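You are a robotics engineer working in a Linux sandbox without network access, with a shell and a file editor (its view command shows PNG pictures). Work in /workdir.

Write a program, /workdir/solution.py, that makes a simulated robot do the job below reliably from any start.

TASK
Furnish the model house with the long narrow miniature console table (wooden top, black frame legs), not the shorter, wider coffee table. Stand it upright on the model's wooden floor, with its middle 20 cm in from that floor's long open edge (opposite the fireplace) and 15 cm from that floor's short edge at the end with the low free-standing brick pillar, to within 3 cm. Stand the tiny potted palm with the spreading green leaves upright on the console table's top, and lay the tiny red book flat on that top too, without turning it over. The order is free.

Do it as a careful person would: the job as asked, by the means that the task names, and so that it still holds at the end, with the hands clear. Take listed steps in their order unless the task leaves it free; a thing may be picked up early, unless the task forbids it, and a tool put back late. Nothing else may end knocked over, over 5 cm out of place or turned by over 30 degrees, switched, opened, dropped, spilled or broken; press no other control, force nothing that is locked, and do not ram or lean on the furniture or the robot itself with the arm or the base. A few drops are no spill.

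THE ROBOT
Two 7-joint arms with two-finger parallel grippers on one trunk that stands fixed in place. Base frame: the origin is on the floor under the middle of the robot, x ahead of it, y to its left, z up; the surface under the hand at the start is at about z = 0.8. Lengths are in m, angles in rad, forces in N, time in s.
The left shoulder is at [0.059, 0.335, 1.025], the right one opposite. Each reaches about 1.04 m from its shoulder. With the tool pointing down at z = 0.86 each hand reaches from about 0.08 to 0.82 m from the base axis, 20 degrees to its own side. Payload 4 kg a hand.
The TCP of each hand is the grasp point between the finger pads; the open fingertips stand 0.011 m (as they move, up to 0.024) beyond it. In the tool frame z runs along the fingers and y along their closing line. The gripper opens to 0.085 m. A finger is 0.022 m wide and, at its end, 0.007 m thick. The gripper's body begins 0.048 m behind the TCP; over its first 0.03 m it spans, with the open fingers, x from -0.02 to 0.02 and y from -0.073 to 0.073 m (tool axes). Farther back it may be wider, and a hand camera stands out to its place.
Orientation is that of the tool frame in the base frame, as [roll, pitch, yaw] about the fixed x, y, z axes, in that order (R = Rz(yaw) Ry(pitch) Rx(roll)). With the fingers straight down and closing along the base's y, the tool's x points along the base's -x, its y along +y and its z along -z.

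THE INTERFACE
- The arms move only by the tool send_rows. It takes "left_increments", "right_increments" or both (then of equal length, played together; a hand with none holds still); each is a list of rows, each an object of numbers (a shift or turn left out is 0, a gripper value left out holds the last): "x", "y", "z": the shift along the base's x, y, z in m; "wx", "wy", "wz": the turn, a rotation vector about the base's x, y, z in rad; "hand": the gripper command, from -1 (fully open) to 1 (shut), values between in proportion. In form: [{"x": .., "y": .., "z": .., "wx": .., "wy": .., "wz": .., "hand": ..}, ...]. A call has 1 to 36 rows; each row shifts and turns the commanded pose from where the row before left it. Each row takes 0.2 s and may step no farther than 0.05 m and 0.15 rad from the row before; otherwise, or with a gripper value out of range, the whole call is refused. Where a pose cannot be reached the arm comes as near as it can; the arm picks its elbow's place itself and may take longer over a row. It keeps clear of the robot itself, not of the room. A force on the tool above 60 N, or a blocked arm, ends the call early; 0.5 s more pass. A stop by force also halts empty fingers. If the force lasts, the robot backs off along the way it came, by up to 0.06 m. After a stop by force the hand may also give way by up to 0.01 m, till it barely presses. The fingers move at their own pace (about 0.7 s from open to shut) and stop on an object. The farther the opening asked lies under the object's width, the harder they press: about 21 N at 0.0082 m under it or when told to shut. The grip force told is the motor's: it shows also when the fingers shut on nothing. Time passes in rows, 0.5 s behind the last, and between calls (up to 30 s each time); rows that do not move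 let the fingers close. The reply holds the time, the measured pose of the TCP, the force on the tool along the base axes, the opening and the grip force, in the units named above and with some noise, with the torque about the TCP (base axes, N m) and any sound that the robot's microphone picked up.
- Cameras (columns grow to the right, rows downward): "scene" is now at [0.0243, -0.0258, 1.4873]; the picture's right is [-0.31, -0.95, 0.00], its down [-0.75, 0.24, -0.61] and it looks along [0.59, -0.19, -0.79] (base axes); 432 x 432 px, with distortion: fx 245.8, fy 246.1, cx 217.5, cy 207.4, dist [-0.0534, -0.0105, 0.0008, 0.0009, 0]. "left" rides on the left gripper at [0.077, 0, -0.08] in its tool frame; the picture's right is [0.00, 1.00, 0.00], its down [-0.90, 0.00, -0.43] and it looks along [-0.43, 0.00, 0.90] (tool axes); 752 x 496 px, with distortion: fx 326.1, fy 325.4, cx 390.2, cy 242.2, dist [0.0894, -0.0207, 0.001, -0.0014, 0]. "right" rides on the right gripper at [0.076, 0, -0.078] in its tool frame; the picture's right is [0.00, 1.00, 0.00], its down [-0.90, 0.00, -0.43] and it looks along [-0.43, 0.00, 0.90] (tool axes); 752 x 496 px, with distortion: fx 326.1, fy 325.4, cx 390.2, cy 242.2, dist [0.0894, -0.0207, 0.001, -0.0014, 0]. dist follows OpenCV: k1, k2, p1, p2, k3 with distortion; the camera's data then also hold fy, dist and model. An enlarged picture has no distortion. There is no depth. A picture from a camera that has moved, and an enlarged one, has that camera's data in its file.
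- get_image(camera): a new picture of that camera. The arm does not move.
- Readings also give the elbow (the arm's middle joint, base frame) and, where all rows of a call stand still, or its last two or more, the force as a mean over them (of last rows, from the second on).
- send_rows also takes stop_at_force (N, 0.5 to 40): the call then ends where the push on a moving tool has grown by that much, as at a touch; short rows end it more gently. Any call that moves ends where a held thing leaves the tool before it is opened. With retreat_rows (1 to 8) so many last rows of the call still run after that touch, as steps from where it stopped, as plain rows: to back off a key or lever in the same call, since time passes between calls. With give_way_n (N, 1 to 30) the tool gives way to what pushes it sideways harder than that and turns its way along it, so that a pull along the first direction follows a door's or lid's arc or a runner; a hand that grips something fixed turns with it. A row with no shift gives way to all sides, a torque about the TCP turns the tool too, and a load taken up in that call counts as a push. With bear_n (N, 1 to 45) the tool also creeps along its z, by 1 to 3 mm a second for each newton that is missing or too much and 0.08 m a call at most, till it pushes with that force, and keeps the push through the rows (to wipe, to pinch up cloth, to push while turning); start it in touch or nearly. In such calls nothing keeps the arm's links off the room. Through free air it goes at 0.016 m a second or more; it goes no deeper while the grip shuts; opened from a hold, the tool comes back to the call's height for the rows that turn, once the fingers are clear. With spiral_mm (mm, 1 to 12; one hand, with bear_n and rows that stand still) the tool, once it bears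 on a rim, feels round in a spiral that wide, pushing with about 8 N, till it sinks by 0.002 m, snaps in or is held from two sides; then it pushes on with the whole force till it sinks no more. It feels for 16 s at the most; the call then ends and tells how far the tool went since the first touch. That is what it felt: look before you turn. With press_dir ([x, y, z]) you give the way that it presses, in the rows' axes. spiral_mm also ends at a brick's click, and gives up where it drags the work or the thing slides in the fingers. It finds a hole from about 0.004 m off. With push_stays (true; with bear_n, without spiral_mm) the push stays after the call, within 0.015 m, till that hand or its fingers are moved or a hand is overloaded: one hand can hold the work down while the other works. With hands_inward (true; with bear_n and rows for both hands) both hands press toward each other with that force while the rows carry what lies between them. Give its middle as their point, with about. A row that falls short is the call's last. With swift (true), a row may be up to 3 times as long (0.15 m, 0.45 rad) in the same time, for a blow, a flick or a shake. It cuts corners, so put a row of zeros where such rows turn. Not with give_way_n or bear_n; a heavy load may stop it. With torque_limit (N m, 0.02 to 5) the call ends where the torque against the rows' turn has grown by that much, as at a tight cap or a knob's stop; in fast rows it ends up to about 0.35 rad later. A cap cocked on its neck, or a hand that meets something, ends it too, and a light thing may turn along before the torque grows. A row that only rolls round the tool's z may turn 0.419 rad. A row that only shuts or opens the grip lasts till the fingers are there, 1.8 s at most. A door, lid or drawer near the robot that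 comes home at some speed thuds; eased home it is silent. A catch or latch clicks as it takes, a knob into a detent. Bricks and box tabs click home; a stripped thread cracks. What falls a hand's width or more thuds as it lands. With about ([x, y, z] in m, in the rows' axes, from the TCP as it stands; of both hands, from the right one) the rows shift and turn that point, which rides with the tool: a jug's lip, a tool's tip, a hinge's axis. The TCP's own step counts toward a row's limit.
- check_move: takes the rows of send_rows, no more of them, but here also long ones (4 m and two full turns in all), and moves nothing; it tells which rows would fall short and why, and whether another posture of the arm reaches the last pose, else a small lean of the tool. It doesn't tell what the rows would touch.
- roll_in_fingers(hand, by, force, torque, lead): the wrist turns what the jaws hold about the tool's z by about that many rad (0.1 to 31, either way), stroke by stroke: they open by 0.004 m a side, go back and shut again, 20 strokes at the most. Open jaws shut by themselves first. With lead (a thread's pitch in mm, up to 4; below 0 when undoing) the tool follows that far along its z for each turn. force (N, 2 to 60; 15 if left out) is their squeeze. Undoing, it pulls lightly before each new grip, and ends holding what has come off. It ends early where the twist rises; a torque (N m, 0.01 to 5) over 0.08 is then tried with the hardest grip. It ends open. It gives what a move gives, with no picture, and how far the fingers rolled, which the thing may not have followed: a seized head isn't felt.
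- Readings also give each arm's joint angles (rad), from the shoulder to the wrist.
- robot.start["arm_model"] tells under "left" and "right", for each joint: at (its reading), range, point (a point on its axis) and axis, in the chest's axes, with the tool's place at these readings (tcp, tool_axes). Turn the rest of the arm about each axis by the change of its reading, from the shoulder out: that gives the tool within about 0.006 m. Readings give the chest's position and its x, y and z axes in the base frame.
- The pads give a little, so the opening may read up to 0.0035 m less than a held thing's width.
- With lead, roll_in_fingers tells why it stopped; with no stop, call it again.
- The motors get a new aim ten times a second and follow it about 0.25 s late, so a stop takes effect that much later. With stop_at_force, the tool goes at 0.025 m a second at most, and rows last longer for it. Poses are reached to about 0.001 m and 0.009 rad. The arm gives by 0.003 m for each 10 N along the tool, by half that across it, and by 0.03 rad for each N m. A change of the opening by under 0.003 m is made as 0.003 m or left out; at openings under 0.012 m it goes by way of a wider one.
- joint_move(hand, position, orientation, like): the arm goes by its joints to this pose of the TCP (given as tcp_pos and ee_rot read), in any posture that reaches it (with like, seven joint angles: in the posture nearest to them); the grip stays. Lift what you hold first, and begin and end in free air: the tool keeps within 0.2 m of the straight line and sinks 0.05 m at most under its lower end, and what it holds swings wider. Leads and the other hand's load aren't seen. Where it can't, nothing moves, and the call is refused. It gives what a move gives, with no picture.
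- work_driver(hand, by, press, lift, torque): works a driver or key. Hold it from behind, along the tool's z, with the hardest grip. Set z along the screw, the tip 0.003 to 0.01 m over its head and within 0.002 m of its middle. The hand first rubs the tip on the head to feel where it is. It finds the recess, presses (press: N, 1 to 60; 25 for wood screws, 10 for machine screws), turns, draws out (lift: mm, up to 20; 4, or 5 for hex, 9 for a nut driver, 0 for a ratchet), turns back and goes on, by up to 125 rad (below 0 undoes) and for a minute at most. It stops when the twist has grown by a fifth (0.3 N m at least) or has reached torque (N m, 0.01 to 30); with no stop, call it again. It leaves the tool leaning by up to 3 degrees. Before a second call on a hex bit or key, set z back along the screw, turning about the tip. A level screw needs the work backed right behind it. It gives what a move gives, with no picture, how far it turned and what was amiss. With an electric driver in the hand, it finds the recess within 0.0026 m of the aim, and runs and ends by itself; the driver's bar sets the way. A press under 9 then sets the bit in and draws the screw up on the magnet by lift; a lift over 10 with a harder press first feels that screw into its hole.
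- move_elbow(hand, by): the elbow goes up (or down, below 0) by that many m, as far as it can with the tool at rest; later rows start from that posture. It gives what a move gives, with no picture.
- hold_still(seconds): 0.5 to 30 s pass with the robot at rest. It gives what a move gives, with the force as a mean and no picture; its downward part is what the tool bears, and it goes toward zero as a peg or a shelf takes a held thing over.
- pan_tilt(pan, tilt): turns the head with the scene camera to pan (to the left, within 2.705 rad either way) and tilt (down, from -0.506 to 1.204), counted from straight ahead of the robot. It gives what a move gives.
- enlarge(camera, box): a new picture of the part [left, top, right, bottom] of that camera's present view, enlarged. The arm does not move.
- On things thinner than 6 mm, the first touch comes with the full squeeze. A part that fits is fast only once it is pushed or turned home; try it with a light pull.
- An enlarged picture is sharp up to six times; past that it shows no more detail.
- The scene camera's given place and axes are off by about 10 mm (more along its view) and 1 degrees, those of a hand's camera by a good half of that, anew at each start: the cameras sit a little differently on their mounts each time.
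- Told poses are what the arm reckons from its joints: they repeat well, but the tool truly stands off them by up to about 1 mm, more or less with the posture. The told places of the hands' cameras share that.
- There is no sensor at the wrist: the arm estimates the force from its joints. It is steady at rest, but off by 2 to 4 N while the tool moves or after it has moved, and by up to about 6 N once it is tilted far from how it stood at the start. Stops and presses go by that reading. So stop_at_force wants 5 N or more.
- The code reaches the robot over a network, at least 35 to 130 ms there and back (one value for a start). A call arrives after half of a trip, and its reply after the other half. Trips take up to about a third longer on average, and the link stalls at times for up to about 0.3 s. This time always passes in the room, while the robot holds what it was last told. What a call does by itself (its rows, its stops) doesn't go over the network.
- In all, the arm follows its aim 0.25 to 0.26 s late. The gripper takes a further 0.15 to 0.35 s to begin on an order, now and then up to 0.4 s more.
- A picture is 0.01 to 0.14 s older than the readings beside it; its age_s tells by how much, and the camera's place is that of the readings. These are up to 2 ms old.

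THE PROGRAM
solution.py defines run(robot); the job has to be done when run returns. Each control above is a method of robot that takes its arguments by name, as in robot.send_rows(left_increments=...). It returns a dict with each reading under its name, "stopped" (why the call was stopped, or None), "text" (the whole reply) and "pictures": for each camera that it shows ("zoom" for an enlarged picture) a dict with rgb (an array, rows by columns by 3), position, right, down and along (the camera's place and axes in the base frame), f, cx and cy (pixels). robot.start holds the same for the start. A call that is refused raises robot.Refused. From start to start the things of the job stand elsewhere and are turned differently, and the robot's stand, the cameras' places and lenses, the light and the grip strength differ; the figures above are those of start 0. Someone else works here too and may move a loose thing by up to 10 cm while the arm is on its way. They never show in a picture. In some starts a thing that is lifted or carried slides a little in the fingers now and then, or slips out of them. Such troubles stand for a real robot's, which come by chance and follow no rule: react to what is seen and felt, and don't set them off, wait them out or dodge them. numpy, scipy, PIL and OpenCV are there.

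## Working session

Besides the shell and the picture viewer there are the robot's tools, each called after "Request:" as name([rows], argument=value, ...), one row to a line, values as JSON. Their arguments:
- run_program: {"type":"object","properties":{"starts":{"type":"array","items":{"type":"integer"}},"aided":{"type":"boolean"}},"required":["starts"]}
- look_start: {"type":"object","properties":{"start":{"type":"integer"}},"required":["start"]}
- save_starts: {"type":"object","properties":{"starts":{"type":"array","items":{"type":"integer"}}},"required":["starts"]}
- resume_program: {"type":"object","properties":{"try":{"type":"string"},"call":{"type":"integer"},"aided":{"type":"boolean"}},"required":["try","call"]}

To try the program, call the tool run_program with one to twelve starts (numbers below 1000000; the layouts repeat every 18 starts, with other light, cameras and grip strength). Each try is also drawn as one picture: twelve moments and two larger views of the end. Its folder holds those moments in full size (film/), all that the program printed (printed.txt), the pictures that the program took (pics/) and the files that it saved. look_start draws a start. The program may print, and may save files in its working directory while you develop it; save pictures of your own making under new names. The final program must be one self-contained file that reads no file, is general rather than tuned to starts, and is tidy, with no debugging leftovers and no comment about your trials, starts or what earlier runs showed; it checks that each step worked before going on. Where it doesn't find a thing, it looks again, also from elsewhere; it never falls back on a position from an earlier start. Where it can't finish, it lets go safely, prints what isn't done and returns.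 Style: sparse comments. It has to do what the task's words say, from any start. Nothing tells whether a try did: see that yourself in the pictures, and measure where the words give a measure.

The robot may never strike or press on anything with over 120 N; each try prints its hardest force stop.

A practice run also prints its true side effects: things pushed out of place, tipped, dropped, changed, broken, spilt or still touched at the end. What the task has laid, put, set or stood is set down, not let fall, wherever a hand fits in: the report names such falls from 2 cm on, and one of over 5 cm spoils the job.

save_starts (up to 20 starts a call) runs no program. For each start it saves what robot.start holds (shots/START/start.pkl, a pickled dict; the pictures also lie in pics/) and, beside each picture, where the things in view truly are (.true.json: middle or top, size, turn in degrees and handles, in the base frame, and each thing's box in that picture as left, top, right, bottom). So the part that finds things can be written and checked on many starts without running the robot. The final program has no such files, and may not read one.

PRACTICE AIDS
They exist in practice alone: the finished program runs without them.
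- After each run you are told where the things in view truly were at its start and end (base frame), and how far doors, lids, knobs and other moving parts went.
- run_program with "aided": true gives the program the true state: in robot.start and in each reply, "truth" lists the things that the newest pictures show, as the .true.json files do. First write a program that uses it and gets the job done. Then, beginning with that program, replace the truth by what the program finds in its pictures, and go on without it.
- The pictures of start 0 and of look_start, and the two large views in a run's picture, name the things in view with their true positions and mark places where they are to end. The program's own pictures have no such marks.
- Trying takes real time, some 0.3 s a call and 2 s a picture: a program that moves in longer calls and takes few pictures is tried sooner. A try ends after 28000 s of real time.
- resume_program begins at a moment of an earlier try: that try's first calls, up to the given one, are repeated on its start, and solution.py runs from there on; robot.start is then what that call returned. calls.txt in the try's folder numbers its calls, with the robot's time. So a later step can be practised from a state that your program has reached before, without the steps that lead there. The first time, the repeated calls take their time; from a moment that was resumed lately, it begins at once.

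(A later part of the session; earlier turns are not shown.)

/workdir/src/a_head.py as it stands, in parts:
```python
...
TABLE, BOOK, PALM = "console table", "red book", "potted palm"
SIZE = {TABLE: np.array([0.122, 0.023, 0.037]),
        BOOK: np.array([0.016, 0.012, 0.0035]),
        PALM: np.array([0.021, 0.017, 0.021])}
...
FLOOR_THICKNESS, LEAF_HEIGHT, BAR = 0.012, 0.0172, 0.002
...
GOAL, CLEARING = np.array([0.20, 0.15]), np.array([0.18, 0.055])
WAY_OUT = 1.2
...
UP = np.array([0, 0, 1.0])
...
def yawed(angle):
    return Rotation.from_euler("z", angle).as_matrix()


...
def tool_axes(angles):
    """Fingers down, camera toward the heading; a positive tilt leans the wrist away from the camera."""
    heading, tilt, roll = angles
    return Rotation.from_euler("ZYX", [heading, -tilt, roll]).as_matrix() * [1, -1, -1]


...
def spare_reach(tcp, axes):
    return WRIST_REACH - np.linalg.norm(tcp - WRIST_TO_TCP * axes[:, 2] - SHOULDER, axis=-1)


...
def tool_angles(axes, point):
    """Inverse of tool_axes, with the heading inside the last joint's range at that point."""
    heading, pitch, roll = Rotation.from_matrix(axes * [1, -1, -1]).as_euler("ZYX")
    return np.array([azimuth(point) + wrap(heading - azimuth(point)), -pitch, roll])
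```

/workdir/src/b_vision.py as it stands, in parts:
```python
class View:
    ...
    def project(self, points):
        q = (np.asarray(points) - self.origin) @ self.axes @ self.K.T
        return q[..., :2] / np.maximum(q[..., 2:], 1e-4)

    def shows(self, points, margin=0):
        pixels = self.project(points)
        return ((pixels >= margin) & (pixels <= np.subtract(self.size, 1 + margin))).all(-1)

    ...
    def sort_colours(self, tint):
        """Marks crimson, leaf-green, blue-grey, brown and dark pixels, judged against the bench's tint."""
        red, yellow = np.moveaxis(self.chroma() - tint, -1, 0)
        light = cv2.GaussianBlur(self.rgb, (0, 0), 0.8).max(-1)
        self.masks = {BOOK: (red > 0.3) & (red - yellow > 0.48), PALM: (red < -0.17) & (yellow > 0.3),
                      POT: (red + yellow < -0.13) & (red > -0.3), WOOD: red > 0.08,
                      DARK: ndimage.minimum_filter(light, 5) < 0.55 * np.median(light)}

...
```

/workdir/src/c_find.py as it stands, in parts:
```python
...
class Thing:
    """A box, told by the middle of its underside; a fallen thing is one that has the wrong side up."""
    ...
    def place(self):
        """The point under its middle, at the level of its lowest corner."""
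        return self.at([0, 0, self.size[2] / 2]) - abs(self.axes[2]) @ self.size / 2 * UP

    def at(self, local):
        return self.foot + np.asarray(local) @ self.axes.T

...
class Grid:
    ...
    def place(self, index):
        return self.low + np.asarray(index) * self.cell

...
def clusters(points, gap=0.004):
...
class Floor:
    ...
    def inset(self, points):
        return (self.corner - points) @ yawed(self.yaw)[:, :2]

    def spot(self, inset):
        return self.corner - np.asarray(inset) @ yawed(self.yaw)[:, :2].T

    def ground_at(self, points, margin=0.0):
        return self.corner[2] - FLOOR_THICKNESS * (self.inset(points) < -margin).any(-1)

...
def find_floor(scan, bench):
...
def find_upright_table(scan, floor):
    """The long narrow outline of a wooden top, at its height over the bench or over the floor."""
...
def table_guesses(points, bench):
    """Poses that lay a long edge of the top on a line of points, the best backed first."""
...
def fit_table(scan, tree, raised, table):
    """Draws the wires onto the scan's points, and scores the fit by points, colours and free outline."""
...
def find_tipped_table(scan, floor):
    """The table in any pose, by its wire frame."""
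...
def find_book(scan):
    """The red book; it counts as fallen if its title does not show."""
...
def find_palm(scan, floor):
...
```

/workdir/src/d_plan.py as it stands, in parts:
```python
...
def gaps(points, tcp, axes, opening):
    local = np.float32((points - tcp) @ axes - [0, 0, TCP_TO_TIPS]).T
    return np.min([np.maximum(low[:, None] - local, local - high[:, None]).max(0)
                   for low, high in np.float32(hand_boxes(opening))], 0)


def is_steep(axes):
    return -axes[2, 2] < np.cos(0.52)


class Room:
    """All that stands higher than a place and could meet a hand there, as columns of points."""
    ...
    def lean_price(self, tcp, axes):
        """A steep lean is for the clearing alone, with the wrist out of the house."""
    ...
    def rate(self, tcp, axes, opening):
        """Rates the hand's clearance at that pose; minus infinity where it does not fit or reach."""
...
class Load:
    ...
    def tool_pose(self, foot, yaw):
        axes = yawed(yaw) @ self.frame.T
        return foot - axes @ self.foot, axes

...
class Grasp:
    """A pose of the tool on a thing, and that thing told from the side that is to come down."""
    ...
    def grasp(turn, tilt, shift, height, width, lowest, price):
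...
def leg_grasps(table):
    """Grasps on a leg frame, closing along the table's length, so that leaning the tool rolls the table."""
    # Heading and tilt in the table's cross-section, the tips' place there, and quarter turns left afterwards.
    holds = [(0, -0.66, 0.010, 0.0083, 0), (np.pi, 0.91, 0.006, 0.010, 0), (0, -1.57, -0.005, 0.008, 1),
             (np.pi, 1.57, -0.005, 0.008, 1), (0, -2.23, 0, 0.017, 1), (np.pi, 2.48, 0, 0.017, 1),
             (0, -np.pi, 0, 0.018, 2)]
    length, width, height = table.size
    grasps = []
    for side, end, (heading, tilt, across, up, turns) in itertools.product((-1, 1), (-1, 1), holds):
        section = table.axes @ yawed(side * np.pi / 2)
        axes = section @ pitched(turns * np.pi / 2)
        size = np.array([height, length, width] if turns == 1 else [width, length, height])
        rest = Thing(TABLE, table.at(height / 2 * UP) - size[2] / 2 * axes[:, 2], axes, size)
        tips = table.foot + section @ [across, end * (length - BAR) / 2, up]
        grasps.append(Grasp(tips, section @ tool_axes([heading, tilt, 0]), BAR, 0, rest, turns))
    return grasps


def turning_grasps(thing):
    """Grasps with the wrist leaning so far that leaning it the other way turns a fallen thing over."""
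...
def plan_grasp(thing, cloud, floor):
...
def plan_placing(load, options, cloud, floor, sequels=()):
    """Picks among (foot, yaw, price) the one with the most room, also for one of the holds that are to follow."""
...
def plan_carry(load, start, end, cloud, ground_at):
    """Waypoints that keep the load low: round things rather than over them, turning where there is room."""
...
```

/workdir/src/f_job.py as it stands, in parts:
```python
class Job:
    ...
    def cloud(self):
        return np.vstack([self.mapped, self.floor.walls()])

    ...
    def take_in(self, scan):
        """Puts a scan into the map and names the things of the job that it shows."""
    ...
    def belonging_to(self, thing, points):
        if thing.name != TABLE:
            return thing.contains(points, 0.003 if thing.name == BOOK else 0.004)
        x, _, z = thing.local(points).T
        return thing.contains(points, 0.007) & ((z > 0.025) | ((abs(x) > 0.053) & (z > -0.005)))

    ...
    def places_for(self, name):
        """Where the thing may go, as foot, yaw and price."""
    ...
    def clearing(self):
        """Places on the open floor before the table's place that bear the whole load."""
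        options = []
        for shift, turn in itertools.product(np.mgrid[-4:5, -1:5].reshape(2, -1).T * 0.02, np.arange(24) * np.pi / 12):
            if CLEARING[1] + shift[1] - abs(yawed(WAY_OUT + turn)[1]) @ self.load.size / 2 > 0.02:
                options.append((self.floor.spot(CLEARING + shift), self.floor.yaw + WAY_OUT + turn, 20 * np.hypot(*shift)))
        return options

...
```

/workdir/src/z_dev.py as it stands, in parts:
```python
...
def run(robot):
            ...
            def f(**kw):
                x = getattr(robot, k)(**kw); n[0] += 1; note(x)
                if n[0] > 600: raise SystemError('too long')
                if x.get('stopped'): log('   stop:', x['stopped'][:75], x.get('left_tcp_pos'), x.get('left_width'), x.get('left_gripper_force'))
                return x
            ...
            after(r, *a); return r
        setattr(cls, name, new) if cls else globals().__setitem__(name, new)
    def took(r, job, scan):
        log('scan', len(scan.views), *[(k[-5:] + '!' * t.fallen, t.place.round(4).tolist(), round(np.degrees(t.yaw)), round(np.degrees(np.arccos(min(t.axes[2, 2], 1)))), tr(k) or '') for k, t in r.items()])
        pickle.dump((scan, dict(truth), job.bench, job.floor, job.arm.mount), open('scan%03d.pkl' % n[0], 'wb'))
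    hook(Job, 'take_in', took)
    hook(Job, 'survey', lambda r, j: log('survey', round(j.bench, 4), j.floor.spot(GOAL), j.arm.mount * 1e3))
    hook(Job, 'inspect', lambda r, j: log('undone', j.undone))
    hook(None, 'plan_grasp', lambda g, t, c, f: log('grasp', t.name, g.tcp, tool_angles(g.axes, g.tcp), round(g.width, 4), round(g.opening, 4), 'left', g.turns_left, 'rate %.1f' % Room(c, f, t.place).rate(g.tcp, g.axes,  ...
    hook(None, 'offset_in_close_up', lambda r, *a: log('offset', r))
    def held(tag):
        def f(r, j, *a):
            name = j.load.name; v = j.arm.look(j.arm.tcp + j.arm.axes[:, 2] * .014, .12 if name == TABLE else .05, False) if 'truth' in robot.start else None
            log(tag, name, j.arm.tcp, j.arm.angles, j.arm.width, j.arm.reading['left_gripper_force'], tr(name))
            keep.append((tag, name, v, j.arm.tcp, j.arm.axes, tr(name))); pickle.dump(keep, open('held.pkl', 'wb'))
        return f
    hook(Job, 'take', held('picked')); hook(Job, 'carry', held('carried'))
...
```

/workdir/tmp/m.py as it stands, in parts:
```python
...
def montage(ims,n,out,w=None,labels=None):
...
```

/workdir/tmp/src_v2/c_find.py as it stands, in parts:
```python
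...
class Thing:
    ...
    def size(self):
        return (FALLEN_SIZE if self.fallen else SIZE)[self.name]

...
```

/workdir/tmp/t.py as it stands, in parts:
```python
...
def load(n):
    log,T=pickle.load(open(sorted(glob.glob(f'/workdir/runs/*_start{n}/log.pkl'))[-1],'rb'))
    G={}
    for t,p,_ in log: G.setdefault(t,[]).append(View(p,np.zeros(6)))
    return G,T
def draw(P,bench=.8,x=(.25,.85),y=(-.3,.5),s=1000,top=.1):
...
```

```bash
cd /workdir && cat tmp/t.py tmp/d.sh tmp/m.py; ls runs | tail -40; ls runs/018_start108 runs/012_start100; du -sh runs; df -h . | tail -1
```

```text
import sys,pickle,glob,time
sys.path.insert(0,'/workdir/tmp')
from m import montage
import scipy.sparse.csgraph
for f in sorted(glob.glob('/workdir/src/[a-f]_*.py')): exec(compile(open(f).read(),f,'exec'))
def load(n):
    log,T=pickle.load(open(sorted(glob.glob(f'/workdir/runs/*_start{n}/log.pkl'))[-1],'rb'))
    G={}
    for t,p,_ in log: G.setdefault(t,[]).append(View(p,np.zeros(6)))
    return G,T
def draw(P,bench=.8,x=(.25,.85),y=(-.3,.5),s=1000,top=.1):
    im=np.zeros((int((x[1]-x[0])*s),int((y[1]-y[0])*s),3),np.uint8)
    P=P[np.argsort(P[:,2])]
    r=((x[1]-P[:,0])*s).astype(int);c=((y[1]-P[:,1])*s).astype(int);k=(r>=0)&(c>=0)&(r<im.shape[0]-1)&(c<im.shape[1]-1)
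    v=np.sqrt(np.clip((P[k,2]-bench)/top,0,1))
    col=cv2.applyColorMap((v*255).astype(np.uint8)[:,None],cv2.COLORMAP_JET)[:,0]
    col[P[k,2]<bench+.0025]=(70,70,70)
    im[r[k],c[k]]=col
    return im
#!/bin/sh
# usage: d.sh rundir [first line] [count]
grep -v -e undone -e 'stop: .*force on the tool changed' /workdir/runs/$1/dev.txt | sed -e 's/np.float..//g' -e 's/potted //;s/console //;s/red //' | tail -n +${2:-1} | head -${3:-60} | cut -c1-${4:-220}
import sys,cv2,numpy as np
def montage(ims,n,out,w=None,labels=None):
    ims=[cv2.imread(i) if isinstance(i,str) else i.copy() for i in ims]
    if w: ims=[cv2.resize(i,(w,int(i.shape[0]*w/i.shape[1])),interpolation=cv2.INTER_AREA) for i in ims]
    H=max(i.shape[0] for i in ims);W=max(i.shape[1] for i in ims)
    m=np.zeros((H*((len(ims)+n-1)//n),W*n,3),np.uint8)
    for k,i in enumerate(ims):
        if i.ndim==2: i=cv2.cvtColor(i,cv2.COLOR_GRAY2BGR)
        if labels: cv2.putText(i,str(labels[k]),(4,16),0,.5,(0,0,0),3);cv2.putText(i,str(labels[k]),(4,16),0,.5,(0,255,255),1)
        m[k//n*H:k//n*H+i.shape[0],k%n*W:k%n*W+i.shape[1]]=i
    cv2.imwrite(out,m)
if __name__=='__main__':
    montage(sys.argv[4:],int(sys.argv[2]),sys.argv[1],int(sys.argv[3]) or None,[a.split('/')[-1][:-4] for a in sys.argv[4:]])
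008_start36
008_start37
008_start39
008_start40
008_start41
008_start42
008_start43
008_start44
008_start45
009_start20
010_start46
010_start48
010_start50
010_start52
010_start53
010_start54
011_start100
011_start101
012_start100
012_start101
013_start100
014_start101
015_start101
016_start101
016_start102
016_start103
016_start104
016_start105
016_start106
017_start106
018_start107
018_start108
018_start109
018_start110
018_start111
018_start112
018_start113
018_start114
019_start113
020_start113
runs/012_start100:
calls.txt
dev.txt
film
film.png
held.pkl
pics
printed.txt
scan041.pkl
scan049.pkl
scan057.pkl
scan079.pkl
scan087.pkl
scan1003.pkl
scan1011.pkl
scan1019.pkl
scan1057.pkl
scan1065.pkl
scan1073.pkl
scan1081.pkl
scan1089.pkl
scan109.pkl
scan1097.pkl
scan1105.pkl
scan1113.pkl
scan1122.pkl
scan1130.pkl
scan1138.pkl
scan1146.pkl
scan117.pkl
scan1184.pkl
scan1192.pkl
scan1200.pkl
scan1208.pkl
scan1216.pkl
scan1224.pkl
scan1232.pkl
scan1240.pkl
scan1249.pkl
scan1257.pkl
scan1265.pkl
scan1273.pkl
scan130.pkl
scan1311.pkl
scan1319.pkl
scan1327.pkl
scan1335.pkl
scan1343.pkl
scan1351.pkl
scan1359.pkl
scan1367.pkl
scan1376.pkl
scan138.pkl
scan1384.pkl
scan1392.pkl
scan1430.pkl
scan1438.pkl
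scan1446.pkl
scan1454.pkl
scan146.pkl
scan1462.pkl
scan1470.pkl
scan1478.pkl
scan1486.pkl
scan1495.pkl
scan1503.pkl
scan1511.pkl
scan1519.pkl
scan154.pkl
scan1557.pkl
scan1565.pkl
scan1573.pkl
scan1581.pkl
scan1589.pkl
scan1597.pkl
scan1605.pkl
scan1613.pkl
scan1622.pkl
scan1630.pkl
scan1638.pkl
scan1646.pkl
scan1684.pkl
scan1692.pkl
scan1700.pkl
scan1708.pkl
scan1716.pkl
scan1724.pkl
scan1732.pkl
scan1740.pkl
scan192.pkl
scan200.pkl
scan208.pkl
scan216.pkl
scan224.pkl
scan232.pkl
scan240.pkl
scan248.pkl
scan257.pkl
scan265.pkl
scan273.pkl
scan281.pkl
scan319.pkl
scan327.pkl
scan335.pkl
scan343.pkl
scan351.pkl
scan359.pkl
scan367.pkl
scan375.pkl
scan384.pkl
scan392.pkl
scan400.pkl
scan408.pkl
scan446.pkl
scan454.pkl
scan462.pkl
scan470.pkl
scan478.pkl
scan486.pkl
scan494.pkl
scan502.pkl
scan511.pkl
scan519.pkl
scan527.pkl
scan565.pkl
scan573.pkl
scan581.pkl
scan589.pkl
scan597.pkl
scan605.pkl
scan613.pkl
scan621.pkl
scan630.pkl
scan638.pkl
scan646.pkl
scan684.pkl
scan692.pkl
scan700.pkl
scan708.pkl
scan716.pkl
scan724.pkl
scan732.pkl
scan740.pkl
scan749.pkl
scan757.pkl
scan765.pkl
scan773.pkl
scan811.pkl
scan819.pkl
scan827.pkl
scan835.pkl
scan843.pkl
scan851.pkl
scan859.pkl
scan867.pkl
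scan876.pkl
scan884.pkl
scan892.pkl
scan930.pkl
scan938.pkl
scan946.pkl
scan954.pkl
scan962.pkl
scan970.pkl
scan978.pkl
scan986.pkl
scan995.pkl
solution.py
way063.pkl
way095.pkl

runs/018_start108:
calls.txt
dev.txt
film
film.png
pics
printed.txt
scan041.pkl
scan049.pkl
scan057.pkl
scan070.pkl
scan078.pkl
scan086.pkl
scan124.pkl
scan132.pkl
scan140.pkl
scan148.pkl
scan156.pkl
scan164.pkl
scan172.pkl
scan180.pkl
scan188.pkl
scan196.pkl
scan204.pkl
scan212.pkl
scan220.pkl
scan228.pkl
scan266.pkl
scan274.pkl
scan282.pkl
scan290.pkl
scan298.pkl
scan306.pkl
scan314.pkl
scan322.pkl
scan330.pkl
scan338.pkl
scan346.pkl
scan354.pkl
scan362.pkl
scan370.pkl
scan408.pkl
scan416.pkl
scan424.pkl
scan432.pkl
scan440.pkl
scan448.pkl
scan456.pkl
scan464.pkl
scan472.pkl
scan480.pkl
solution.py
5.7G	runs
/dev/vda        252G  7.8G   74G  10% /
```

```bash
cd /workdir/tmp && cat > off1.py <<'EOF'
from t import *
import t as T, re, os
KEY = {TABLE: 'miniature console table', PALM: 'miniature potted palm', BOOK: 'miniature book'}
def ld(p):
    scan,truth,bench,floor,mount=pickle.load(open(p,'rb'))
    for v in scan.views: v.sort_colours(scan.tint)
    return scan,truth,bench,floor,mount
if __name__=='__main__':
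  for run in sys.argv[1:]:
    fs=sorted(glob.glob(f'/workdir/runs/{run}/scan*.pkl'),key=lambda s:int(re.findall(r'scan(\d+)',s)[0]))
    for p in fs[:16]:
        scan,truth,bench,floor,mount=ld(p)
        if floor is None: floor=find_floor(scan,bench)
        t0=time.time()
        up=find_upright_table(scan,floor); tip=None if up else find_tipped_table(scan,floor)
        t1=time.time()
        things=[x for x in (up or tip,find_book(scan),find_palm(scan,floor)) if x]
        s=''
        for x in things:
            tr=truth.get(KEY[x.name]); c=x.at([0,0,x.size[2]/2])
            s+=' %s%s %s'%(x.name[-5:],'!'*int(x.fallen),((c-tr['centre'])*1e3).round(0).astype(int).tolist() if tr else c.round(3).tolist())+(' t%d'%tr['tilt'] if tr and tr['tilt']>3 else '')
        print(run[-3:],os.path.basename(p)[4:-4],len(scan.views),'%.1fs'%(t1-t0),s,flush=True)
EOF
python3 off1.py 018_start107 018_start108 018_start109 018_start110 2>&1 | tail -70
```

```text
107 041 19 0.2s  table [0, 0, 1]  book [-1, 0, 0]  palm [0, 1, 0]
107 049 4 0.3s 
107 057 4 0.1s  table [-1, 0, 2]  book [-1, 0, 1]  palm [0, 1, 1]
107 078 4 0.2s  table [0, 1, 0]
107 086 4 1.3s   book [-1, 0, 0]  palm [-1, -1, 1]
107 110 4 0.2s  table [0, 1, 1]  book [0, 0, 1]
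107 118 4 0.8s   palm [-1, 1, 0]
107 141 4 0.2s  table [0, 1, 1]  book [0, 0, 1]  palm [0, 0, 1]
108 041 19 0.3s  table [1, -1, 0]  book [1, 0, -2]  palm [0, -1, -2]
108 049 4 0.8s 
108 057 4 0.1s  table [0, -1, 0]
108 070 4 0.8s 
108 078 4 0.7s  table! [0, -1, -1] t49
108 086 4 0.7s  table! [1, -1, -1] t49  palm [-4, 2, -3]
108 124 19 5.0s  table! [1, 0, -1] t49  book [1, 0, -2]  palm [0, -1, -1]
108 132 4 0.7s  table! [2, -1, 0] t49  palm [1, 0, -2]
108 140 4 0.0s 
108 148 4 1.5s   book [1, 0, -2]  palm [1, 0, -2]
108 156 4 1.0s 
108 164 4 1.4s 
108 172 4 1.2s 
108 180 4 1.7s   book [0, -1, -2]  palm [1, -1, -1]
108 188 4 3.5s 
108 196 4 4.5s 
109 041 19 0.2s  table [0, 0, 1]  book [0, 1, 0]  palm [1, -1, 1]
109 049 4 0.1s 
109 057 4 0.1s  table [0, 0, 0]  palm [0, 0, 0]
109 076 4 0.3s 
109 084 4 0.1s  table [0, 1, 1]  palm [0, 0, 1]
109 092 4 0.1s  table [0, 1, 0]  palm [0, 1, 0]
109 113 4 0.1s  table [0, 0, 0]
109 121 4 1.1s   book [0, 0, -1]
109 129 4 0.1s  table [0, 0, 0]
109 137 4 1.1s   book [0, 1, 0]
109 145 4 0.1s  table [0, 0, 0]
109 153 4 1.1s   book [0, 0, -1]
109 175 4 0.1s  table [0, -1, 0]  book! [0, 0, 0] t180
109 183 4 0.3s   book! [0, 0, 1] t180
109 206 4 0.1s  table [0, 0, 1]  book! [0, 1, 0] t180
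109 214 4 0.5s   palm [0, 0, 1]
110 041 19 0.3s  table [0, 0, -1]  book [0, 0, -1]  palm [-1, 0, -1]
110 049 4 0.3s 
110 057 4 0.1s  table [0, 0, 0]  book [0, 0, 0]
110 070 4 0.3s 
110 078 4 0.7s  table! [-1, 0, 1] t180  book [0, 0, 0]
110 086 4 0.7s  table! [0, 0, 1] t180  book [0, 0, -1]
110 124 19 1.9s  table! [-1, 2, 2] t180  book [0, 0, -1]  palm [0, 0, -1]
110 132 4 0.8s   book [0, 0, -1]
110 140 4 0.7s 
110 148 4 0.6s 
110 156 4 0.8s   book [0, 0, -1]
110 164 4 0.1s 
110 172 4 2.0s   palm [1, -2, 0]
110 180 4 1.2s   palm [-1, -2, -1]
110 188 4 1.8s   palm [1, -1, 0]
110 196 4 0.3s 
```

```bash
cd /workdir/tmp && cat > off2.py <<'EOF'
from off1 import *
class FakeArm:
    pass
def mkjob(run, upto):
    fs=sorted(glob.glob(f'/workdir/runs/{run}/scan*.pkl'),key=lambda s:int(re.findall(r'scan(\d+)',s)[0]))
    job=Job.__new__(Job); job.mapped=np.empty((0,3)); job.last_seen={}; job.table=job.load=None; job.floor=None
    for p in fs:
        n=int(re.findall(r'scan(\d+)',p)[0])
        if n>upto: break
        scan,truth,bench,floor,mount=ld(p)
        job.bench,job.tint,job.floor=bench,scan.tint,floor or find_floor(scan,bench)
        things=job.take_in(scan)
    return job,things,truth
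def show(job,thing):
    t0=time.time(); cloud=job.cloud; cl=cloud[~job.belonging_to(thing,cloud)]
    g=plan_grasp(thing,cl,job.floor)
    print(thing.name,'fallen',thing.fallen,'place',thing.place.round(3),'inset',job.floor.inset(thing.place).round(3),'tips',g.tips.round(4),'ang',tool_angles(g.axes,g.tcp).round(2),'w',round(g.width,4),'op',round(g.opening,4),'left',g.turns_left,'rate %.1f'%Room(cl,job.floor,thing.place).rate(g.tcp,g.axes,g.opening),'%.1fs'%(time.time()-t0))
    job.load=g.load(g.rest,g.tcp,g.axes); job.mapped=job.mapped[~job.belonging_to(thing,job.mapped)]
    t0=time.time()
    if not thing.fallen: opts,seq=job.places_for(thing.name),()
    else:
        opts=job.clearing(); seq=[t.load(g.rest,t.tcp,t.axes) for t in turning_grasps(thing) if t.turns_left==g.turns_left-1]
    foot,yaw=plan_placing(job.load,opts,job.cloud,job.floor,seq)
    tcp,axes=job.load.tool_pose(foot,yaw)
    print('   place inset',job.floor.inset(foot).round(3),'yaw %.2f'%yaw,'tcp',tcp.round(4),'ang',tool_angles(axes,tcp).round(2),'nseq',len(seq),'%.1fs'%(time.time()-t0))
    t0=time.time()
    way=plan_carry(job.load,(g.tcp,tool_angles(g.axes,g.tcp)),(tcp,tool_angles(axes,tcp)),job.cloud,job.floor.ground_at)
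    p=np.array([w[0]+tool_axes(w[1])@job.load.foot for w in way]); print('   way',len(p),'z',((p[::2,2]-.8)*1e3).round().astype(int),'%.1fs'%(time.time()-t0))
    # resulting thing
    R=yawed(yaw)@g.rest.axes.T
    new=replace(thing,foot=foot+R@(thing.foot-g.rest.foot),axes=R@thing.axes,points=None if thing.points is None else foot+(thing.points-g.rest.foot)@R.T)
    new.fallen=g.turns_left>0
    print('   result axes z',new.axes[:,2].round(2),'place',new.place.round(4))
    return new
if __name__=='__main__':
    for a in sys.argv[1:]:
        run,upto,name=a.split(':'); name={'t':TABLE,'b':BOOK,'p':PALM}[name]
        job,things,truth=mkjob(run,int(upto)); print('==',a)
        if name!=TABLE:
            job.table=Thing(TABLE,job.floor.spot(GOAL),yawed(job.floor.yaw),SIZE[TABLE])
        th=things[name]
        try:
            for k in range(4):
                was=th.fallen; th=show(job,th)
                if not was or (name!=TABLE and not th.fallen): break
        except Setback as e: print('  SETBACK',e)
EOF
python3 off2.py 018_start107:57:t 018_start107:86:b 018_start107:118:p 018_start108:78:t 018_start110:78:t 012_start100:138:t 018_start109:121:b 018_start109:183:b 2>&1 | tail -80; ls ../runs/01[67]_start106/*.pkl
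```

```text
== 018_start107:57:t
console table fallen False place [ 0.624 -0.02   0.801] inset [ 0.077 -0.031] tips [ 0.6243 -0.0199  0.8225] ang [ 0.04 -0.    0.  ] w 0.023 op 0.033 left 0 rate 12.4 0.4s
   place inset [0.2  0.15] yaw -0.02 tcp [ 0.4985 -0.1992  0.8593] ang [-0.02 -0.    0.  ] nseq 0 0.1s
   way 21 z [17 20 29 31 31 31 29 29 29 29 29] 0.0s
   result axes z [0. 0. 1.] place [ 0.4985 -0.1992  0.8143]
== 018_start107:86:b
red book fallen False place [0.644 0.146 0.8  ] inset [ 0.061 -0.198] tips [0.6488 0.1449 0.8023] ang [-0.23  0.2   0.  ] w 0.016 op 0.026 left 0 rate 11.8 0.6s
   place inset [0.235 0.15 ] yaw -0.02 tcp [ 0.4635 -0.1988  0.877 ] ang [-1.59  0.2   0.  ] nseq 0 0.0s
   way 37 z [14 21 31 31 32 32 32 29 23 24 24 23 23 23 23 23 60 60 60] 0.1s
   result axes z [0. 0. 1.] place [ 0.4635 -0.1986  0.8513]
== 018_start107:118:p
potted palm fallen False place [0.539 0.013 0.801] inset [ 0.163 -0.063] tips [0.5392 0.0122 0.8026] ang [-0.35 -0.    0.  ] w 0.0158 op 0.0258 left 0 rate 14.1 1.2s
   place inset [0.195 0.15 ] yaw 3.39 tcp [ 0.5034 -0.2003  0.8773] ang [-0.02 -0.    0.  ] nseq 0 0.1s
   way 22 z [14 15 23 23 23 22 23 24 52 60 60] 0.0s
   result axes z [0. 0. 1.] place [ 0.5035 -0.1993  0.8513]
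== 018_start108:78:t
console table fallen True place [0.604 0.065 0.799] inset [ 0.097 -0.113] tips [0.6657 0.0579 0.8215] ang [-1.46  0.2   0.  ] w 0.002 op 0.017 left 0 rate 13.9 0.2s
   place inset [0.16  0.095] yaw 1.20 tcp [ 0.4945 -0.0985  0.8386] ang [ 1.2  -0.66  0.  ] nseq 0 0.3s
   way 35 z [45 45 45 45 37 37 43 43 43 43 43 43 43 43 43 29 30 30] 0.2s
   result axes z [-0. -0.  1.] place [ 0.5415 -0.1433  0.8114]
console table fallen False place [ 0.541 -0.143  0.811] inset [0.16  0.095] tips [ 0.5415 -0.1433  0.8324] ang [-0.37 -0.    0.  ] w 0.023 op 0.033 left 0 rate 14.1 0.2s
   place inset [0.2  0.15] yaw 3.14 tcp [ 0.5015 -0.1983  0.8564] ang [-0. -0.  0.] nseq 0 0.1s
   way 9 z [28 28 27 26 26] 0.0s
   result axes z [-0. -0.  1.] place [ 0.5015 -0.1983  0.8114]
== 018_start110:78:t
console table fallen True place [0.554 0.15  0.8  ] inset [ 0.097 -0.097] tips [0.6128 0.1605 0.8196] ang [-1.39 -0.04 -0.  ] w 0.002 op 0.017 left 2 rate 13.9 0.2s
   place inset [0.24  0.075] yaw 4.60 tcp [ 0.4706 -0.0286  0.8555] ang [-1.68 -0.    0.  ] nseq 16 2.0s
   way 20 z [37 37 17 29 29 29 30 30 30 30] 0.0s
   result axes z [ 0.  0. -1.] place [ 0.4109 -0.0221  0.8125]
console table fallen True place [ 0.411 -0.022  0.813] inset [0.24  0.075] tips [ 0.4706 -0.0286  0.8325] ang [-1.68  0.91  0.  ] w 0.002 op 0.017 left 1 rate 12.5 0.2s
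   place inset [0.16  0.075] yaw 1.20 tcp [0.4409 0.0148 0.843 ] ang [ 1.2  -0.66 -0.  ] nseq 8 0.3s
   way 29 z [ 48  48  48  46  46  46  46  46  46  46  46  46  46 108 108] 0.1s
   result axes z [-0.36 -0.93  0.  ] place [ 0.4909 -0.0221  0.8125]
console table fallen True place [ 0.491 -0.022  0.813] inset [0.16  0.075] tips [0.4355 0.0011 0.824 ] ang [ 1.2  -0.66 -0.  ] w 0.002 op 0.017 left 1 rate 12.3 0.1s
   place inset [0.16  0.075] yaw 1.20 tcp [0.4409 0.0148 0.843 ] ang [ 1.2  -0.66  0.  ] nseq 8 0.3s
   way 4 z [108 108] 0.0s
   result axes z [-0.36 -0.93  0.  ] place [ 0.4909 -0.0221  0.8125]
console table fallen True place [ 0.491 -0.022  0.813] inset [0.16  0.075] tips [0.4355 0.0011 0.824 ] ang [ 1.2  -0.66  0.  ] w 0.002 op 0.017 left 1 rate 12.3 0.1s
   place inset [0.16  0.075] yaw 1.20 tcp [0.4409 0.0148 0.843 ] ang [ 1.2  -0.66 -0.  ] nseq 8 0.3s
   way 4 z [108 108] 0.0s
   result axes z [-0.36 -0.93  0.  ] place [ 0.4909 -0.0221  0.8125]
== 012_start100:138:t
Traceback (most recent call last):
  File "/workdir/tmp/off2.py", line 41, in <module>
    th=things[name]
       ~~~~~~^^^^^^
KeyError: 'console table'
../runs/016_start106/held.pkl
../runs/016_start106/scan041.pkl
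../runs/016_start106/scan049.pkl
../runs/016_start106/scan057.pkl
../runs/016_start106/scan080.pkl
../runs/016_start106/scan088.pkl
../runs/016_start106/scan111.pkl
../runs/016_start106/scan119.pkl
../runs/016_start106/scan140.pkl
../runs/016_start106/scan148.pkl
../runs/016_start106/scan156.pkl
../runs/016_start106/scan164.pkl
../runs/016_start106/scan172.pkl
../runs/016_start106/scan196.pkl
../runs/016_start106/scan204.pkl
../runs/016_start106/scan228.pkl
../runs/016_start106/scan236.pkl
../runs/016_start106/scan264.pkl
../runs/016_start106/scan272.pkl
../runs/016_start106/scan293.pkl
../runs/016_start106/scan301.pkl
../runs/016_start106/scan322.pkl
../runs/016_start106/scan330.pkl
../runs/016_start106/scan353.pkl
../runs/016_start106/scan361.pkl
../runs/016_start106/scan388.pkl
../runs/016_start106/scan396.pkl
../runs/016_start106/scan404.pkl
../runs/016_start106/way063.pkl
../runs/016_start106/way096.pkl
../runs/016_start106/way127.pkl
../runs/016_start106/way181.pkl
../runs/016_start106/way213.pkl
../runs/016_start106/way244.pkl
../runs/016_start106/way247.pkl
../runs/016_start106/way248.pkl
../runs/016_start106/way249.pkl
../runs/016_start106/way278.pkl
../runs/016_start106/way309.pkl
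../runs/016_start106/way338.pkl
../runs/016_start106/way369.pkl
../runs/016_start106/way372.pkl
../runs/016_start106/way373.pkl
../runs/017_start106/held.pkl
../runs/017_start106/scan038.pkl
../runs/017_start106/scan046.pkl
../runs/017_start106/scan054.pkl
../runs/017_start106/scan077.pkl
../runs/017_start106/scan085.pkl
../runs/017_start106/scan109.pkl
../runs/017_start106/scan117.pkl
../runs/017_start106/scan140.pkl
../runs/017_start106/way062.pkl
../runs/017_start106/way093.pkl
../runs/017_start106/way125.pkl
```

```bash
cd /workdir && python3 - <<'EOF'
import re
p='src/d_plan.py'; s=open(p).read()
s=s.replace("""        grasps.append(Grasp(tips, section @ tool_axes([heading, tilt, 0]), BAR, 0, rest, turns))
    return grasps
""","""        grasps.append(Grasp(tips, section @ tool_axes([heading, tilt, 0]), BAR, 0, rest, turns))
    return [grasp for grasp in grasps if grasp.rest.axes[2, 2] < 0.9 or not is_steep(grasp.axes)]
""")
open(p,'w').write(s)
EOF
cd tmp && python3 off1.py 012_start100 | tail -12;  python3 off2.py 018_start110:78:t 018_start109:121:b 018_start109:183:b 2>&1 | tail -80; sh d.sh 017_start106 1 12
```

```text
100 087 4 1.4s   book [0, 0, -2]  palm [0, 0, -1]
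100 109 4 0.2s  table [0, 0, -1]  book [0, 0, -1]
100 117 4 0.2s  table [0, -1, -1]  book [0, 0, -2]
100 130 4 0.3s 
100 138 4 0.3s 
100 146 4 0.9s  table! [-1, 0, 0] t90
100 154 4 1.0s 
100 192 19 3.3s   book [1, 0, -2]  palm [1, -1, -1]
100 200 4 0.1s 
100 208 4 0.1s   book [0, 1, 0]
100 216 4 1.2s   palm [0, 0, -1]
100 224 4 1.1s 
== 018_start110:78:t
console table fallen True place [0.554 0.15  0.8  ] inset [ 0.097 -0.097] tips [0.6128 0.1605 0.8196] ang [-1.39 -0.04 -0.  ] w 0.002 op 0.017 left 2 rate 13.9 0.2s
   place inset [0.24  0.075] yaw 4.60 tcp [ 0.4706 -0.0286  0.8555] ang [-1.68 -0.    0.  ] nseq 16 1.9s
   way 20 z [37 37 17 29 29 29 30 30 30 30] 0.0s
   result axes z [ 0.  0. -1.] place [ 0.4109 -0.0221  0.8125]
console table fallen True place [ 0.411 -0.022  0.813] inset [0.24  0.075] tips [ 0.4706 -0.0286  0.8325] ang [-1.68  0.91  0.  ] w 0.002 op 0.017 left 1 rate 12.5 0.1s
   place inset [0.16  0.075] yaw 1.20 tcp [0.4409 0.0148 0.843 ] ang [ 1.2  -0.66 -0.  ] nseq 8 0.2s
   way 29 z [ 48  48  48  46  46  46  46  46  46  46  46  46  46 108 108] 0.1s
   result axes z [-0.36 -0.93  0.  ] place [ 0.4909 -0.0221  0.8125]
console table fallen True place [ 0.491 -0.022  0.813] inset [0.16  0.075] tips [0.4388 0.0095 0.819 ] ang [-1.94 -0.   -0.  ] w 0.002 op 0.017 left 1 rate 11.2 0.1s
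   place inset [0.14  0.115] yaw 4.34 tcp [ 0.563  -0.0936  0.843 ] ang [ 1.2 -0.  -0. ] nseq 8 1.0s
   way 22 z [108  28  29  29  29  29  29  29  29  29 107] 0.1s
   result axes z [0.36 0.93 0.  ] place [ 0.5109 -0.0621  0.8125]
console table fallen True place [ 0.511 -0.062  0.813] inset [0.14  0.115] tips [ 0.4513 -0.0498  0.834 ] ang [-1.94  0.91  0.  ] w 0.002 op 0.017 left 0 rate 12.5 0.1s
   place inset [0.24  0.075] yaw 1.46 tcp [ 0.4733 -0.004   0.8398] ang [ 1.46 -0.66  0.  ] nseq 0 0.2s
   way 39 z [117  58  59  49  45 103 103 103 103 103 103 103 103 103 103 103 103  33
  40  40] 0.2s
   result axes z [0. 0. 1.] place [ 0.4109 -0.0221  0.8125]
== 018_start109:121:b
red book fallen False place [0.529 0.161 0.8  ] inset [ 0.171 -0.157] tips [0.53   0.1636 0.8049] ang [1.22 0.5  0.  ] w 0.012 op 0.022 left 0 rate 0.0 0.6s
  SETBACK no room to set the red book down
== 018_start109:183:b
red book fallen True place [ 0.469 -0.106  0.813] inset [0.231 0.11 ] tips [ 0.4686 -0.112   0.8132] ang [-1.68 -0.    0.  ] w 0.016 op 0.022 left 1 rate 10.0 0.7s
   place inset [0.16  0.055] yaw 4.60 tcp [ 0.5462 -0.0516  0.8376] ang [-0.11 -0.    0.  ] nseq 2 1.3s
   way 15 z [25 25 25 25 25 25 24 24] 0.1s
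   result axes z [0. 0. 1.] place [ 0.5402 -0.051   0.8136]
red book fallen True place [ 0.54  -0.051  0.814] inset [0.16  0.055] tips [ 0.54   -0.053   0.8233] ang [-1.68  1.08  0.  ] w 0.012 op 0.022 left 0 rate -3.0 0.5s
   place inset [0.18  0.075] yaw 4.60 tcp [ 0.523  -0.0454  0.8385] ang [ 1.46 -0.79 -0.  ] nseq 0 0.5s
   way 25 z [53 53 53 53 53 53 53 53 53 53 53 53 53] 0.1s
   result axes z [ 0.1   0.95 -0.29] place [ 0.5204 -0.0693  0.8177]
#38 scan 19 [0.53, 0.65] (' book', [0.4163, -0.1483, 0.8497], 180, ([0.416, -0.149, 0.851], -90.0, 0)) (' palm!', [0.4227, 0.0243, 0.7999], 120, ([0.424, 0.025, 0.805], -143.0, 79))
#38 survey 0.801 [0.4499, -0.1483, 0.813] (2.93, 0) [0.2938, 3.6239, -2.5882, 3.2183, 7.3394, 6.7389]
#46 scan 4 [0.21, 0.96] ('table', [0.4501, -0.1493, 0.8121], 0, ([0.45, -0.149, 0.831], 90.0, 0)) (' book', [0.4158, -0.1489, 0.849], 1, ([0.416, -0.149, 0.851], -90.0, 0))
#54 scan 4 [0.16] (' palm!', [0.4234, 0.0247, 0.8006], 114, ([0.424, 0.025, 0.805], -143.0, 79))
#54 grasp palm [0.4231, 0.0206, 0.8256] [-1.4086, -0.0, 0.0] 0.021 0.031 (1.5, 0.3)
#57 offset -0.00012374064002251828 
#59 touch False off -1.2
#62 picked palm [0.4225, 0.0206, 0.8242] [-1.414, -0.0, 0.0006] 0.02 17.8 ([0.424, 0.025, 0.806], -143.0, 79)
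#62 place [0.4699, -0.0533, 0.813] 1.2
#62 way 13 len 0.10 z [45, 35, 22, 22, 22]
#64 carried palm [0.4667, -0.0556, 0.8429] [-2.191, 0.002, 0.0016] 0.02 18.4 ([0.47, -0.054, 0.824], 173.0, 79)
#65 touch True off 0.8
```

```bash
cd /workdir/tmp && cat > dbg.py <<'EOF'
from off2 import *
job,things,truth=mkjob('018_start109',183)
th=things[BOOK]; cloud=job.cloud; cl=cloud[~job.belonging_to(th,cloud)]
g=plan_grasp(th,cl,job.floor); load=g.load(g.rest,g.tcp,g.axes)
seq=[t.load(g.rest,t.tcp,t.axes) for t in turning_grasps(th) if t.turns_left==g.turns_left-1]
room=Room(cl,job.floor,job.floor.spot(CLEARING))
for iy in (0.035,0.055,0.075,0.095,0.115):
    row=[]
    for ix in (0.12,0.14,0.16,0.18,0.2,0.22,0.24,0.26):
        row.append(max(room.rate(*h.tool_pose(job.floor.spot([ix,iy]),y),0.022) for h in seq for y in job.floor.yaw+WAY_OUT+np.arange(-2,3)*np.pi/12))
    print(iy,np.round(row,1))
im=draw(cl,x=(.25,.8),y=(-.25,.35),s=1200); cv2.imwrite('a.png',im)
job,things,truth=mkjob('018_start109',121)
th=things[BOOK]; cloud=job.cloud; cl=cloud[~job.belonging_to(th,cloud)]
g=plan_grasp(th,cl,job.floor); job.load=load=g.load(g.rest,g.tcp,g.axes)
job.table=Thing(TABLE,job.floor.spot(GOAL),yawed(job.floor.yaw),SIZE[TABLE])
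opts=job.places_for(BOOK); room=Room(cl,job.floor,opts[30][0])
for foot,yaw,price in opts[8:12]:
    tcp,axes=load.tool_pose(foot,yaw); print(tool_angles(axes,tcp).round(2),room.lean_price(tcp,axes),spare_reach(tcp+.03*UP,axes),room.rate(tcp,axes,load.opening),-axes[2,2],np.cos(.52))
for n in (130,138,146,192):
    scan,truth,bench,floor,mount=ld(f'/workdir/runs/012_start100/scan{n}.pkl'); t=truth[KEY[TABLE]]; print(n,t['centre'],t['yaw'],t['tilt'],floor.inset(np.array(t['centre'])),[int(v.shows(np.array(t['centre']))) for v in scan.views])
EOF
python3 dbg.py
```

```text
0.035 [-inf -inf -inf -inf -inf -inf -inf -inf]
0.055 [-3.1 -inf -3.  -inf -inf -inf -inf -2.5]
0.075 [-inf -inf -inf -inf -inf -inf -4.6 -inf]
0.095 [-inf -inf -inf -inf -inf -inf -inf -inf]
0.115 [-inf -inf -inf  3.5  6.  -0.1  4.3 -inf]
[ 0.   0.5 -0. ] 0 0.16422705083690692 -inf 0.8775825618903726 0.8678191796776499
[1.57 0.5  0.  ] 0 -0.04533206863675687 -inf 0.8775825618903726 0.8678191796776499
[-3.14  0.5   0.  ] 0 -0.029912051915058413 -inf 0.8775825618903726 0.8678191796776499
[-1.57  0.5   0.  ] 0 0.18558294965963862 -inf 0.8775825618903726 0.8678191796776499
130 [0.542, -0.144, 0.824] -175.0 90 [0.15884676 0.14736645] [1, 1, 1, 1]
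138 [0.542, -0.144, 0.824] -175.0 90 [0.15884676 0.14736645] [1, 1, 1, 1]
146 [0.542, -0.144, 0.824] -175.0 90 [0.15884676 0.14736645] [1, 1, 1, 1]
192 [0.542, -0.144, 0.824] -175.0 90 [0.15884676 0.14736645] [0, 0, 0, 0, 0, 0, 0, 0, 0, 1, 1, 1, 1, 1, 0, 0, 0, 0, 0]
```

View /workdir/tmp/a.png

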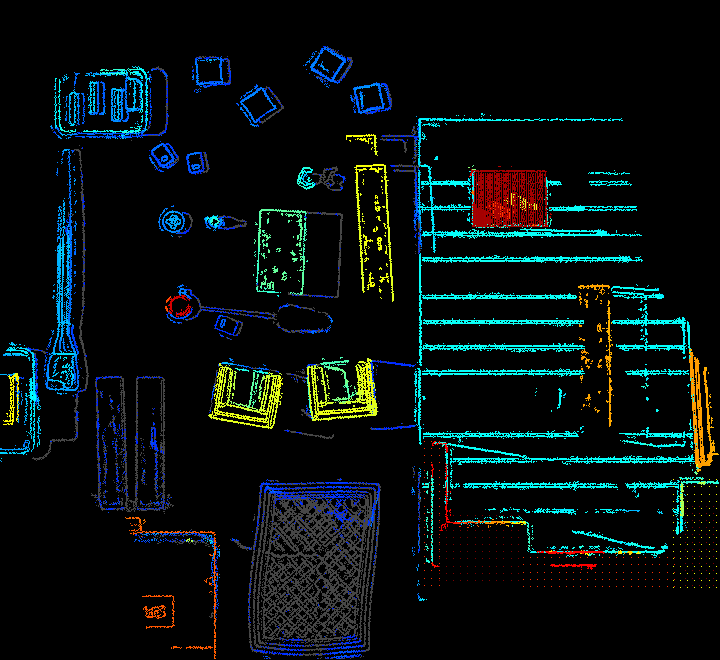

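```bash
cd /workdir/tmp && cat > dbg.py <<'EOF'
from off2 import *
job,things,truth=mkjob('018_start109',121)
th=things[BOOK]; cloud=job.cloud; cl=cloud[~job.belonging_to(th,cloud)]
g=plan_grasp(th,cl,job.floor); job.load=load=g.load(g.rest,g.tcp,g.axes)
job.table=Thing(TABLE,job.floor.spot(GOAL),yawed(job.floor.yaw),SIZE[TABLE])
opts=job.places_for(BOOK); room=Room(cl,job.floor,opts[30][0])
print(room.level, job.floor.corner)
for foot,yaw,price in opts[8:12]:
    tcp,axes=load.tool_pose(foot,yaw); gp=gaps(room.points,tcp,axes,load.opening); bad=room.points[gp<-.001]
    print(len(bad),bad[::max(1,len(bad)//5)].round(3).tolist())
ims=[]
for n in (130,138,146):
    scan,truth,bench,floor,mount=ld(f'/workdir/runs/012_start100/scan{n}.pkl')
    ims.append(cv2.resize(scan.views[0].rgb[...,::-1],(500,330))); 
    rise = scan.points[:, 2] - floor.ground_at(scan.points, 0.002)
    raised = scan.points[(rise > 0.003) & (rise < 0.075)]
    ims.append(draw(scan.points,x=(.44,.64),y=(-.3,0),s=1650))
    tree = spatial.cKDTree(scan.points)
    G=table_guesses(raised, bench); fits = [fit_table(scan, tree, raised, guess) for guess in G]
    fits.sort(key=lambda f:-f[0]); print(n,len(G),[(round(s,2),t.place.round(3).tolist()) for s,t in fits[:3]])
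montage(ims,2,'a.png')
EOF
python3 dbg.py
```

```text
0.8506439588546747 [0.70021449 0.00400925 0.81364396]
38 [[0.328, -0.082, 1.009], [0.37, -0.082, 1.009], [0.37, -0.082, 0.999], [0.346, -0.082, 0.979], [0.364, -0.082, 0.969], [0.364, -0.082, 0.939]]
0 []
32 [[0.488, -0.131, 0.939], [0.488, -0.131, 0.929], [0.488, -0.131, 0.919], [0.488, -0.131, 0.909], [0.488, -0.131, 0.889], [0.488, -0.131, 0.879]]
34 [[0.486, -0.129, 0.929], [0.488, -0.13, 0.919], [0.488, -0.13, 0.909], [0.488, -0.13, 0.899], [0.486, -0.129, 0.879], [0.486, -0.129, 0.869]]
130 0 []
138 0 []
146 60 [(np.float64(0.66), [0.541, -0.144, 0.811]), (np.float64(0.66), [0.541, -0.144, 0.811]), (np.float64(0.65), [0.541, -0.144, 0.812])]
```

View /workdir/tmp/a.png

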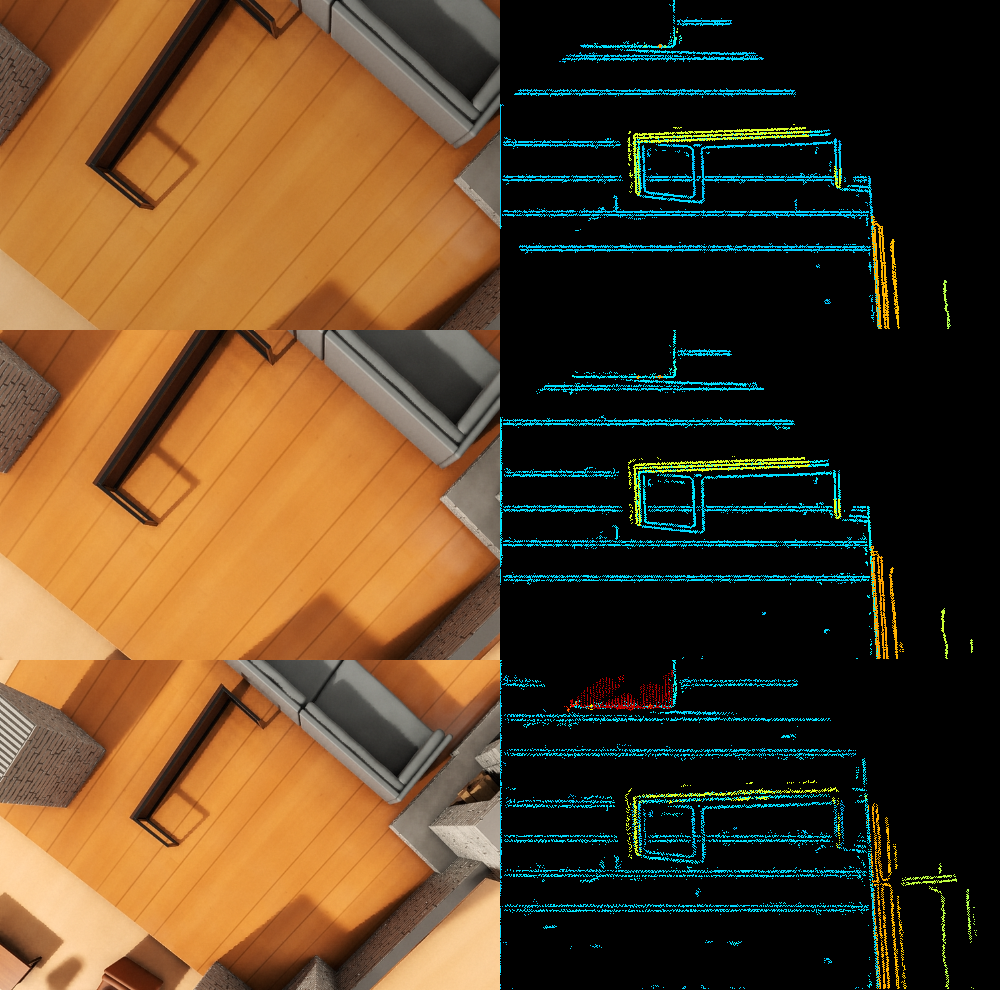

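```bash
cd /workdir/tmp && cat > dbg.py <<'EOF'
from off2 import *
for n in (41,49,57,76,84,92,113,121):
    scan,truth,bench,floor,mount=ld(f'/workdir/runs/018_start109/scan{n:03d}.pkl')
    P=scan.points; k=(np.linalg.norm(P[:,:2]-[.487,-.13],axis=1)<.02)&(P[:,2]>.87)
    print(n,k.sum(),P[k].min(0) if k.any() else '',P[k].max(0) if k.any() else '')
    if k.sum()>10:
        ims=[]
        for v in scan.views[:20]:
            if v.shows(P[k].mean(0)):
                im=v.rgb[...,::-1].copy()
                for u in v.project(P[k]): cv2.circle(im,tuple(np.int32(u)),1,(255,0,255),-1)
                ims.append(im)
        montage(ims[:4],2,'a.png',500)
# how common are floating points over the clear floor?
cnt=0;tot=0
for p in sorted(glob.glob('/workdir/runs/01[68]*/scan*.pkl')):
    if int(re.findall(r'scan(\d+)',p)[0])>150: continue
    scan,truth,bench,floor,mount=pickle.load(open(p,'rb'))
    if floor is None: continue
    high=scan.points[scan.points[:,2]>bench+.08]; C=clusters(high,.008)
    tot+=1
    for c in C:
        ins=floor.inset(c.mean(0))
        if .11<ins[0]<.3 and 0<ins[1]<.22: print(p[-22:],len(c),ins.round(3),c[:,2].max().round(3),np.ptp(c,axis=0).round(3))
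print(tot)
EOF
python3 dbg.py
```

```text
41 0  
49 0  
57 0  
76 0  
84 0  
92 0  
113 27 [ 0.48607784 -0.13200341  0.95930779] [ 0.48785411 -0.12902397  0.9594211 ]
121 0  
8_start107/scan041.pkl 32 [0.189 0.101] 0.885 [0.003 0.009 0.002]
8_start109/scan113.pkl 27 [0.213 0.135] 0.959 [0.002 0.003 0.   ]
8_start113/scan057.pkl 51 [0.145 0.008] 0.931 [0.002 0.007 0.003]
125
```

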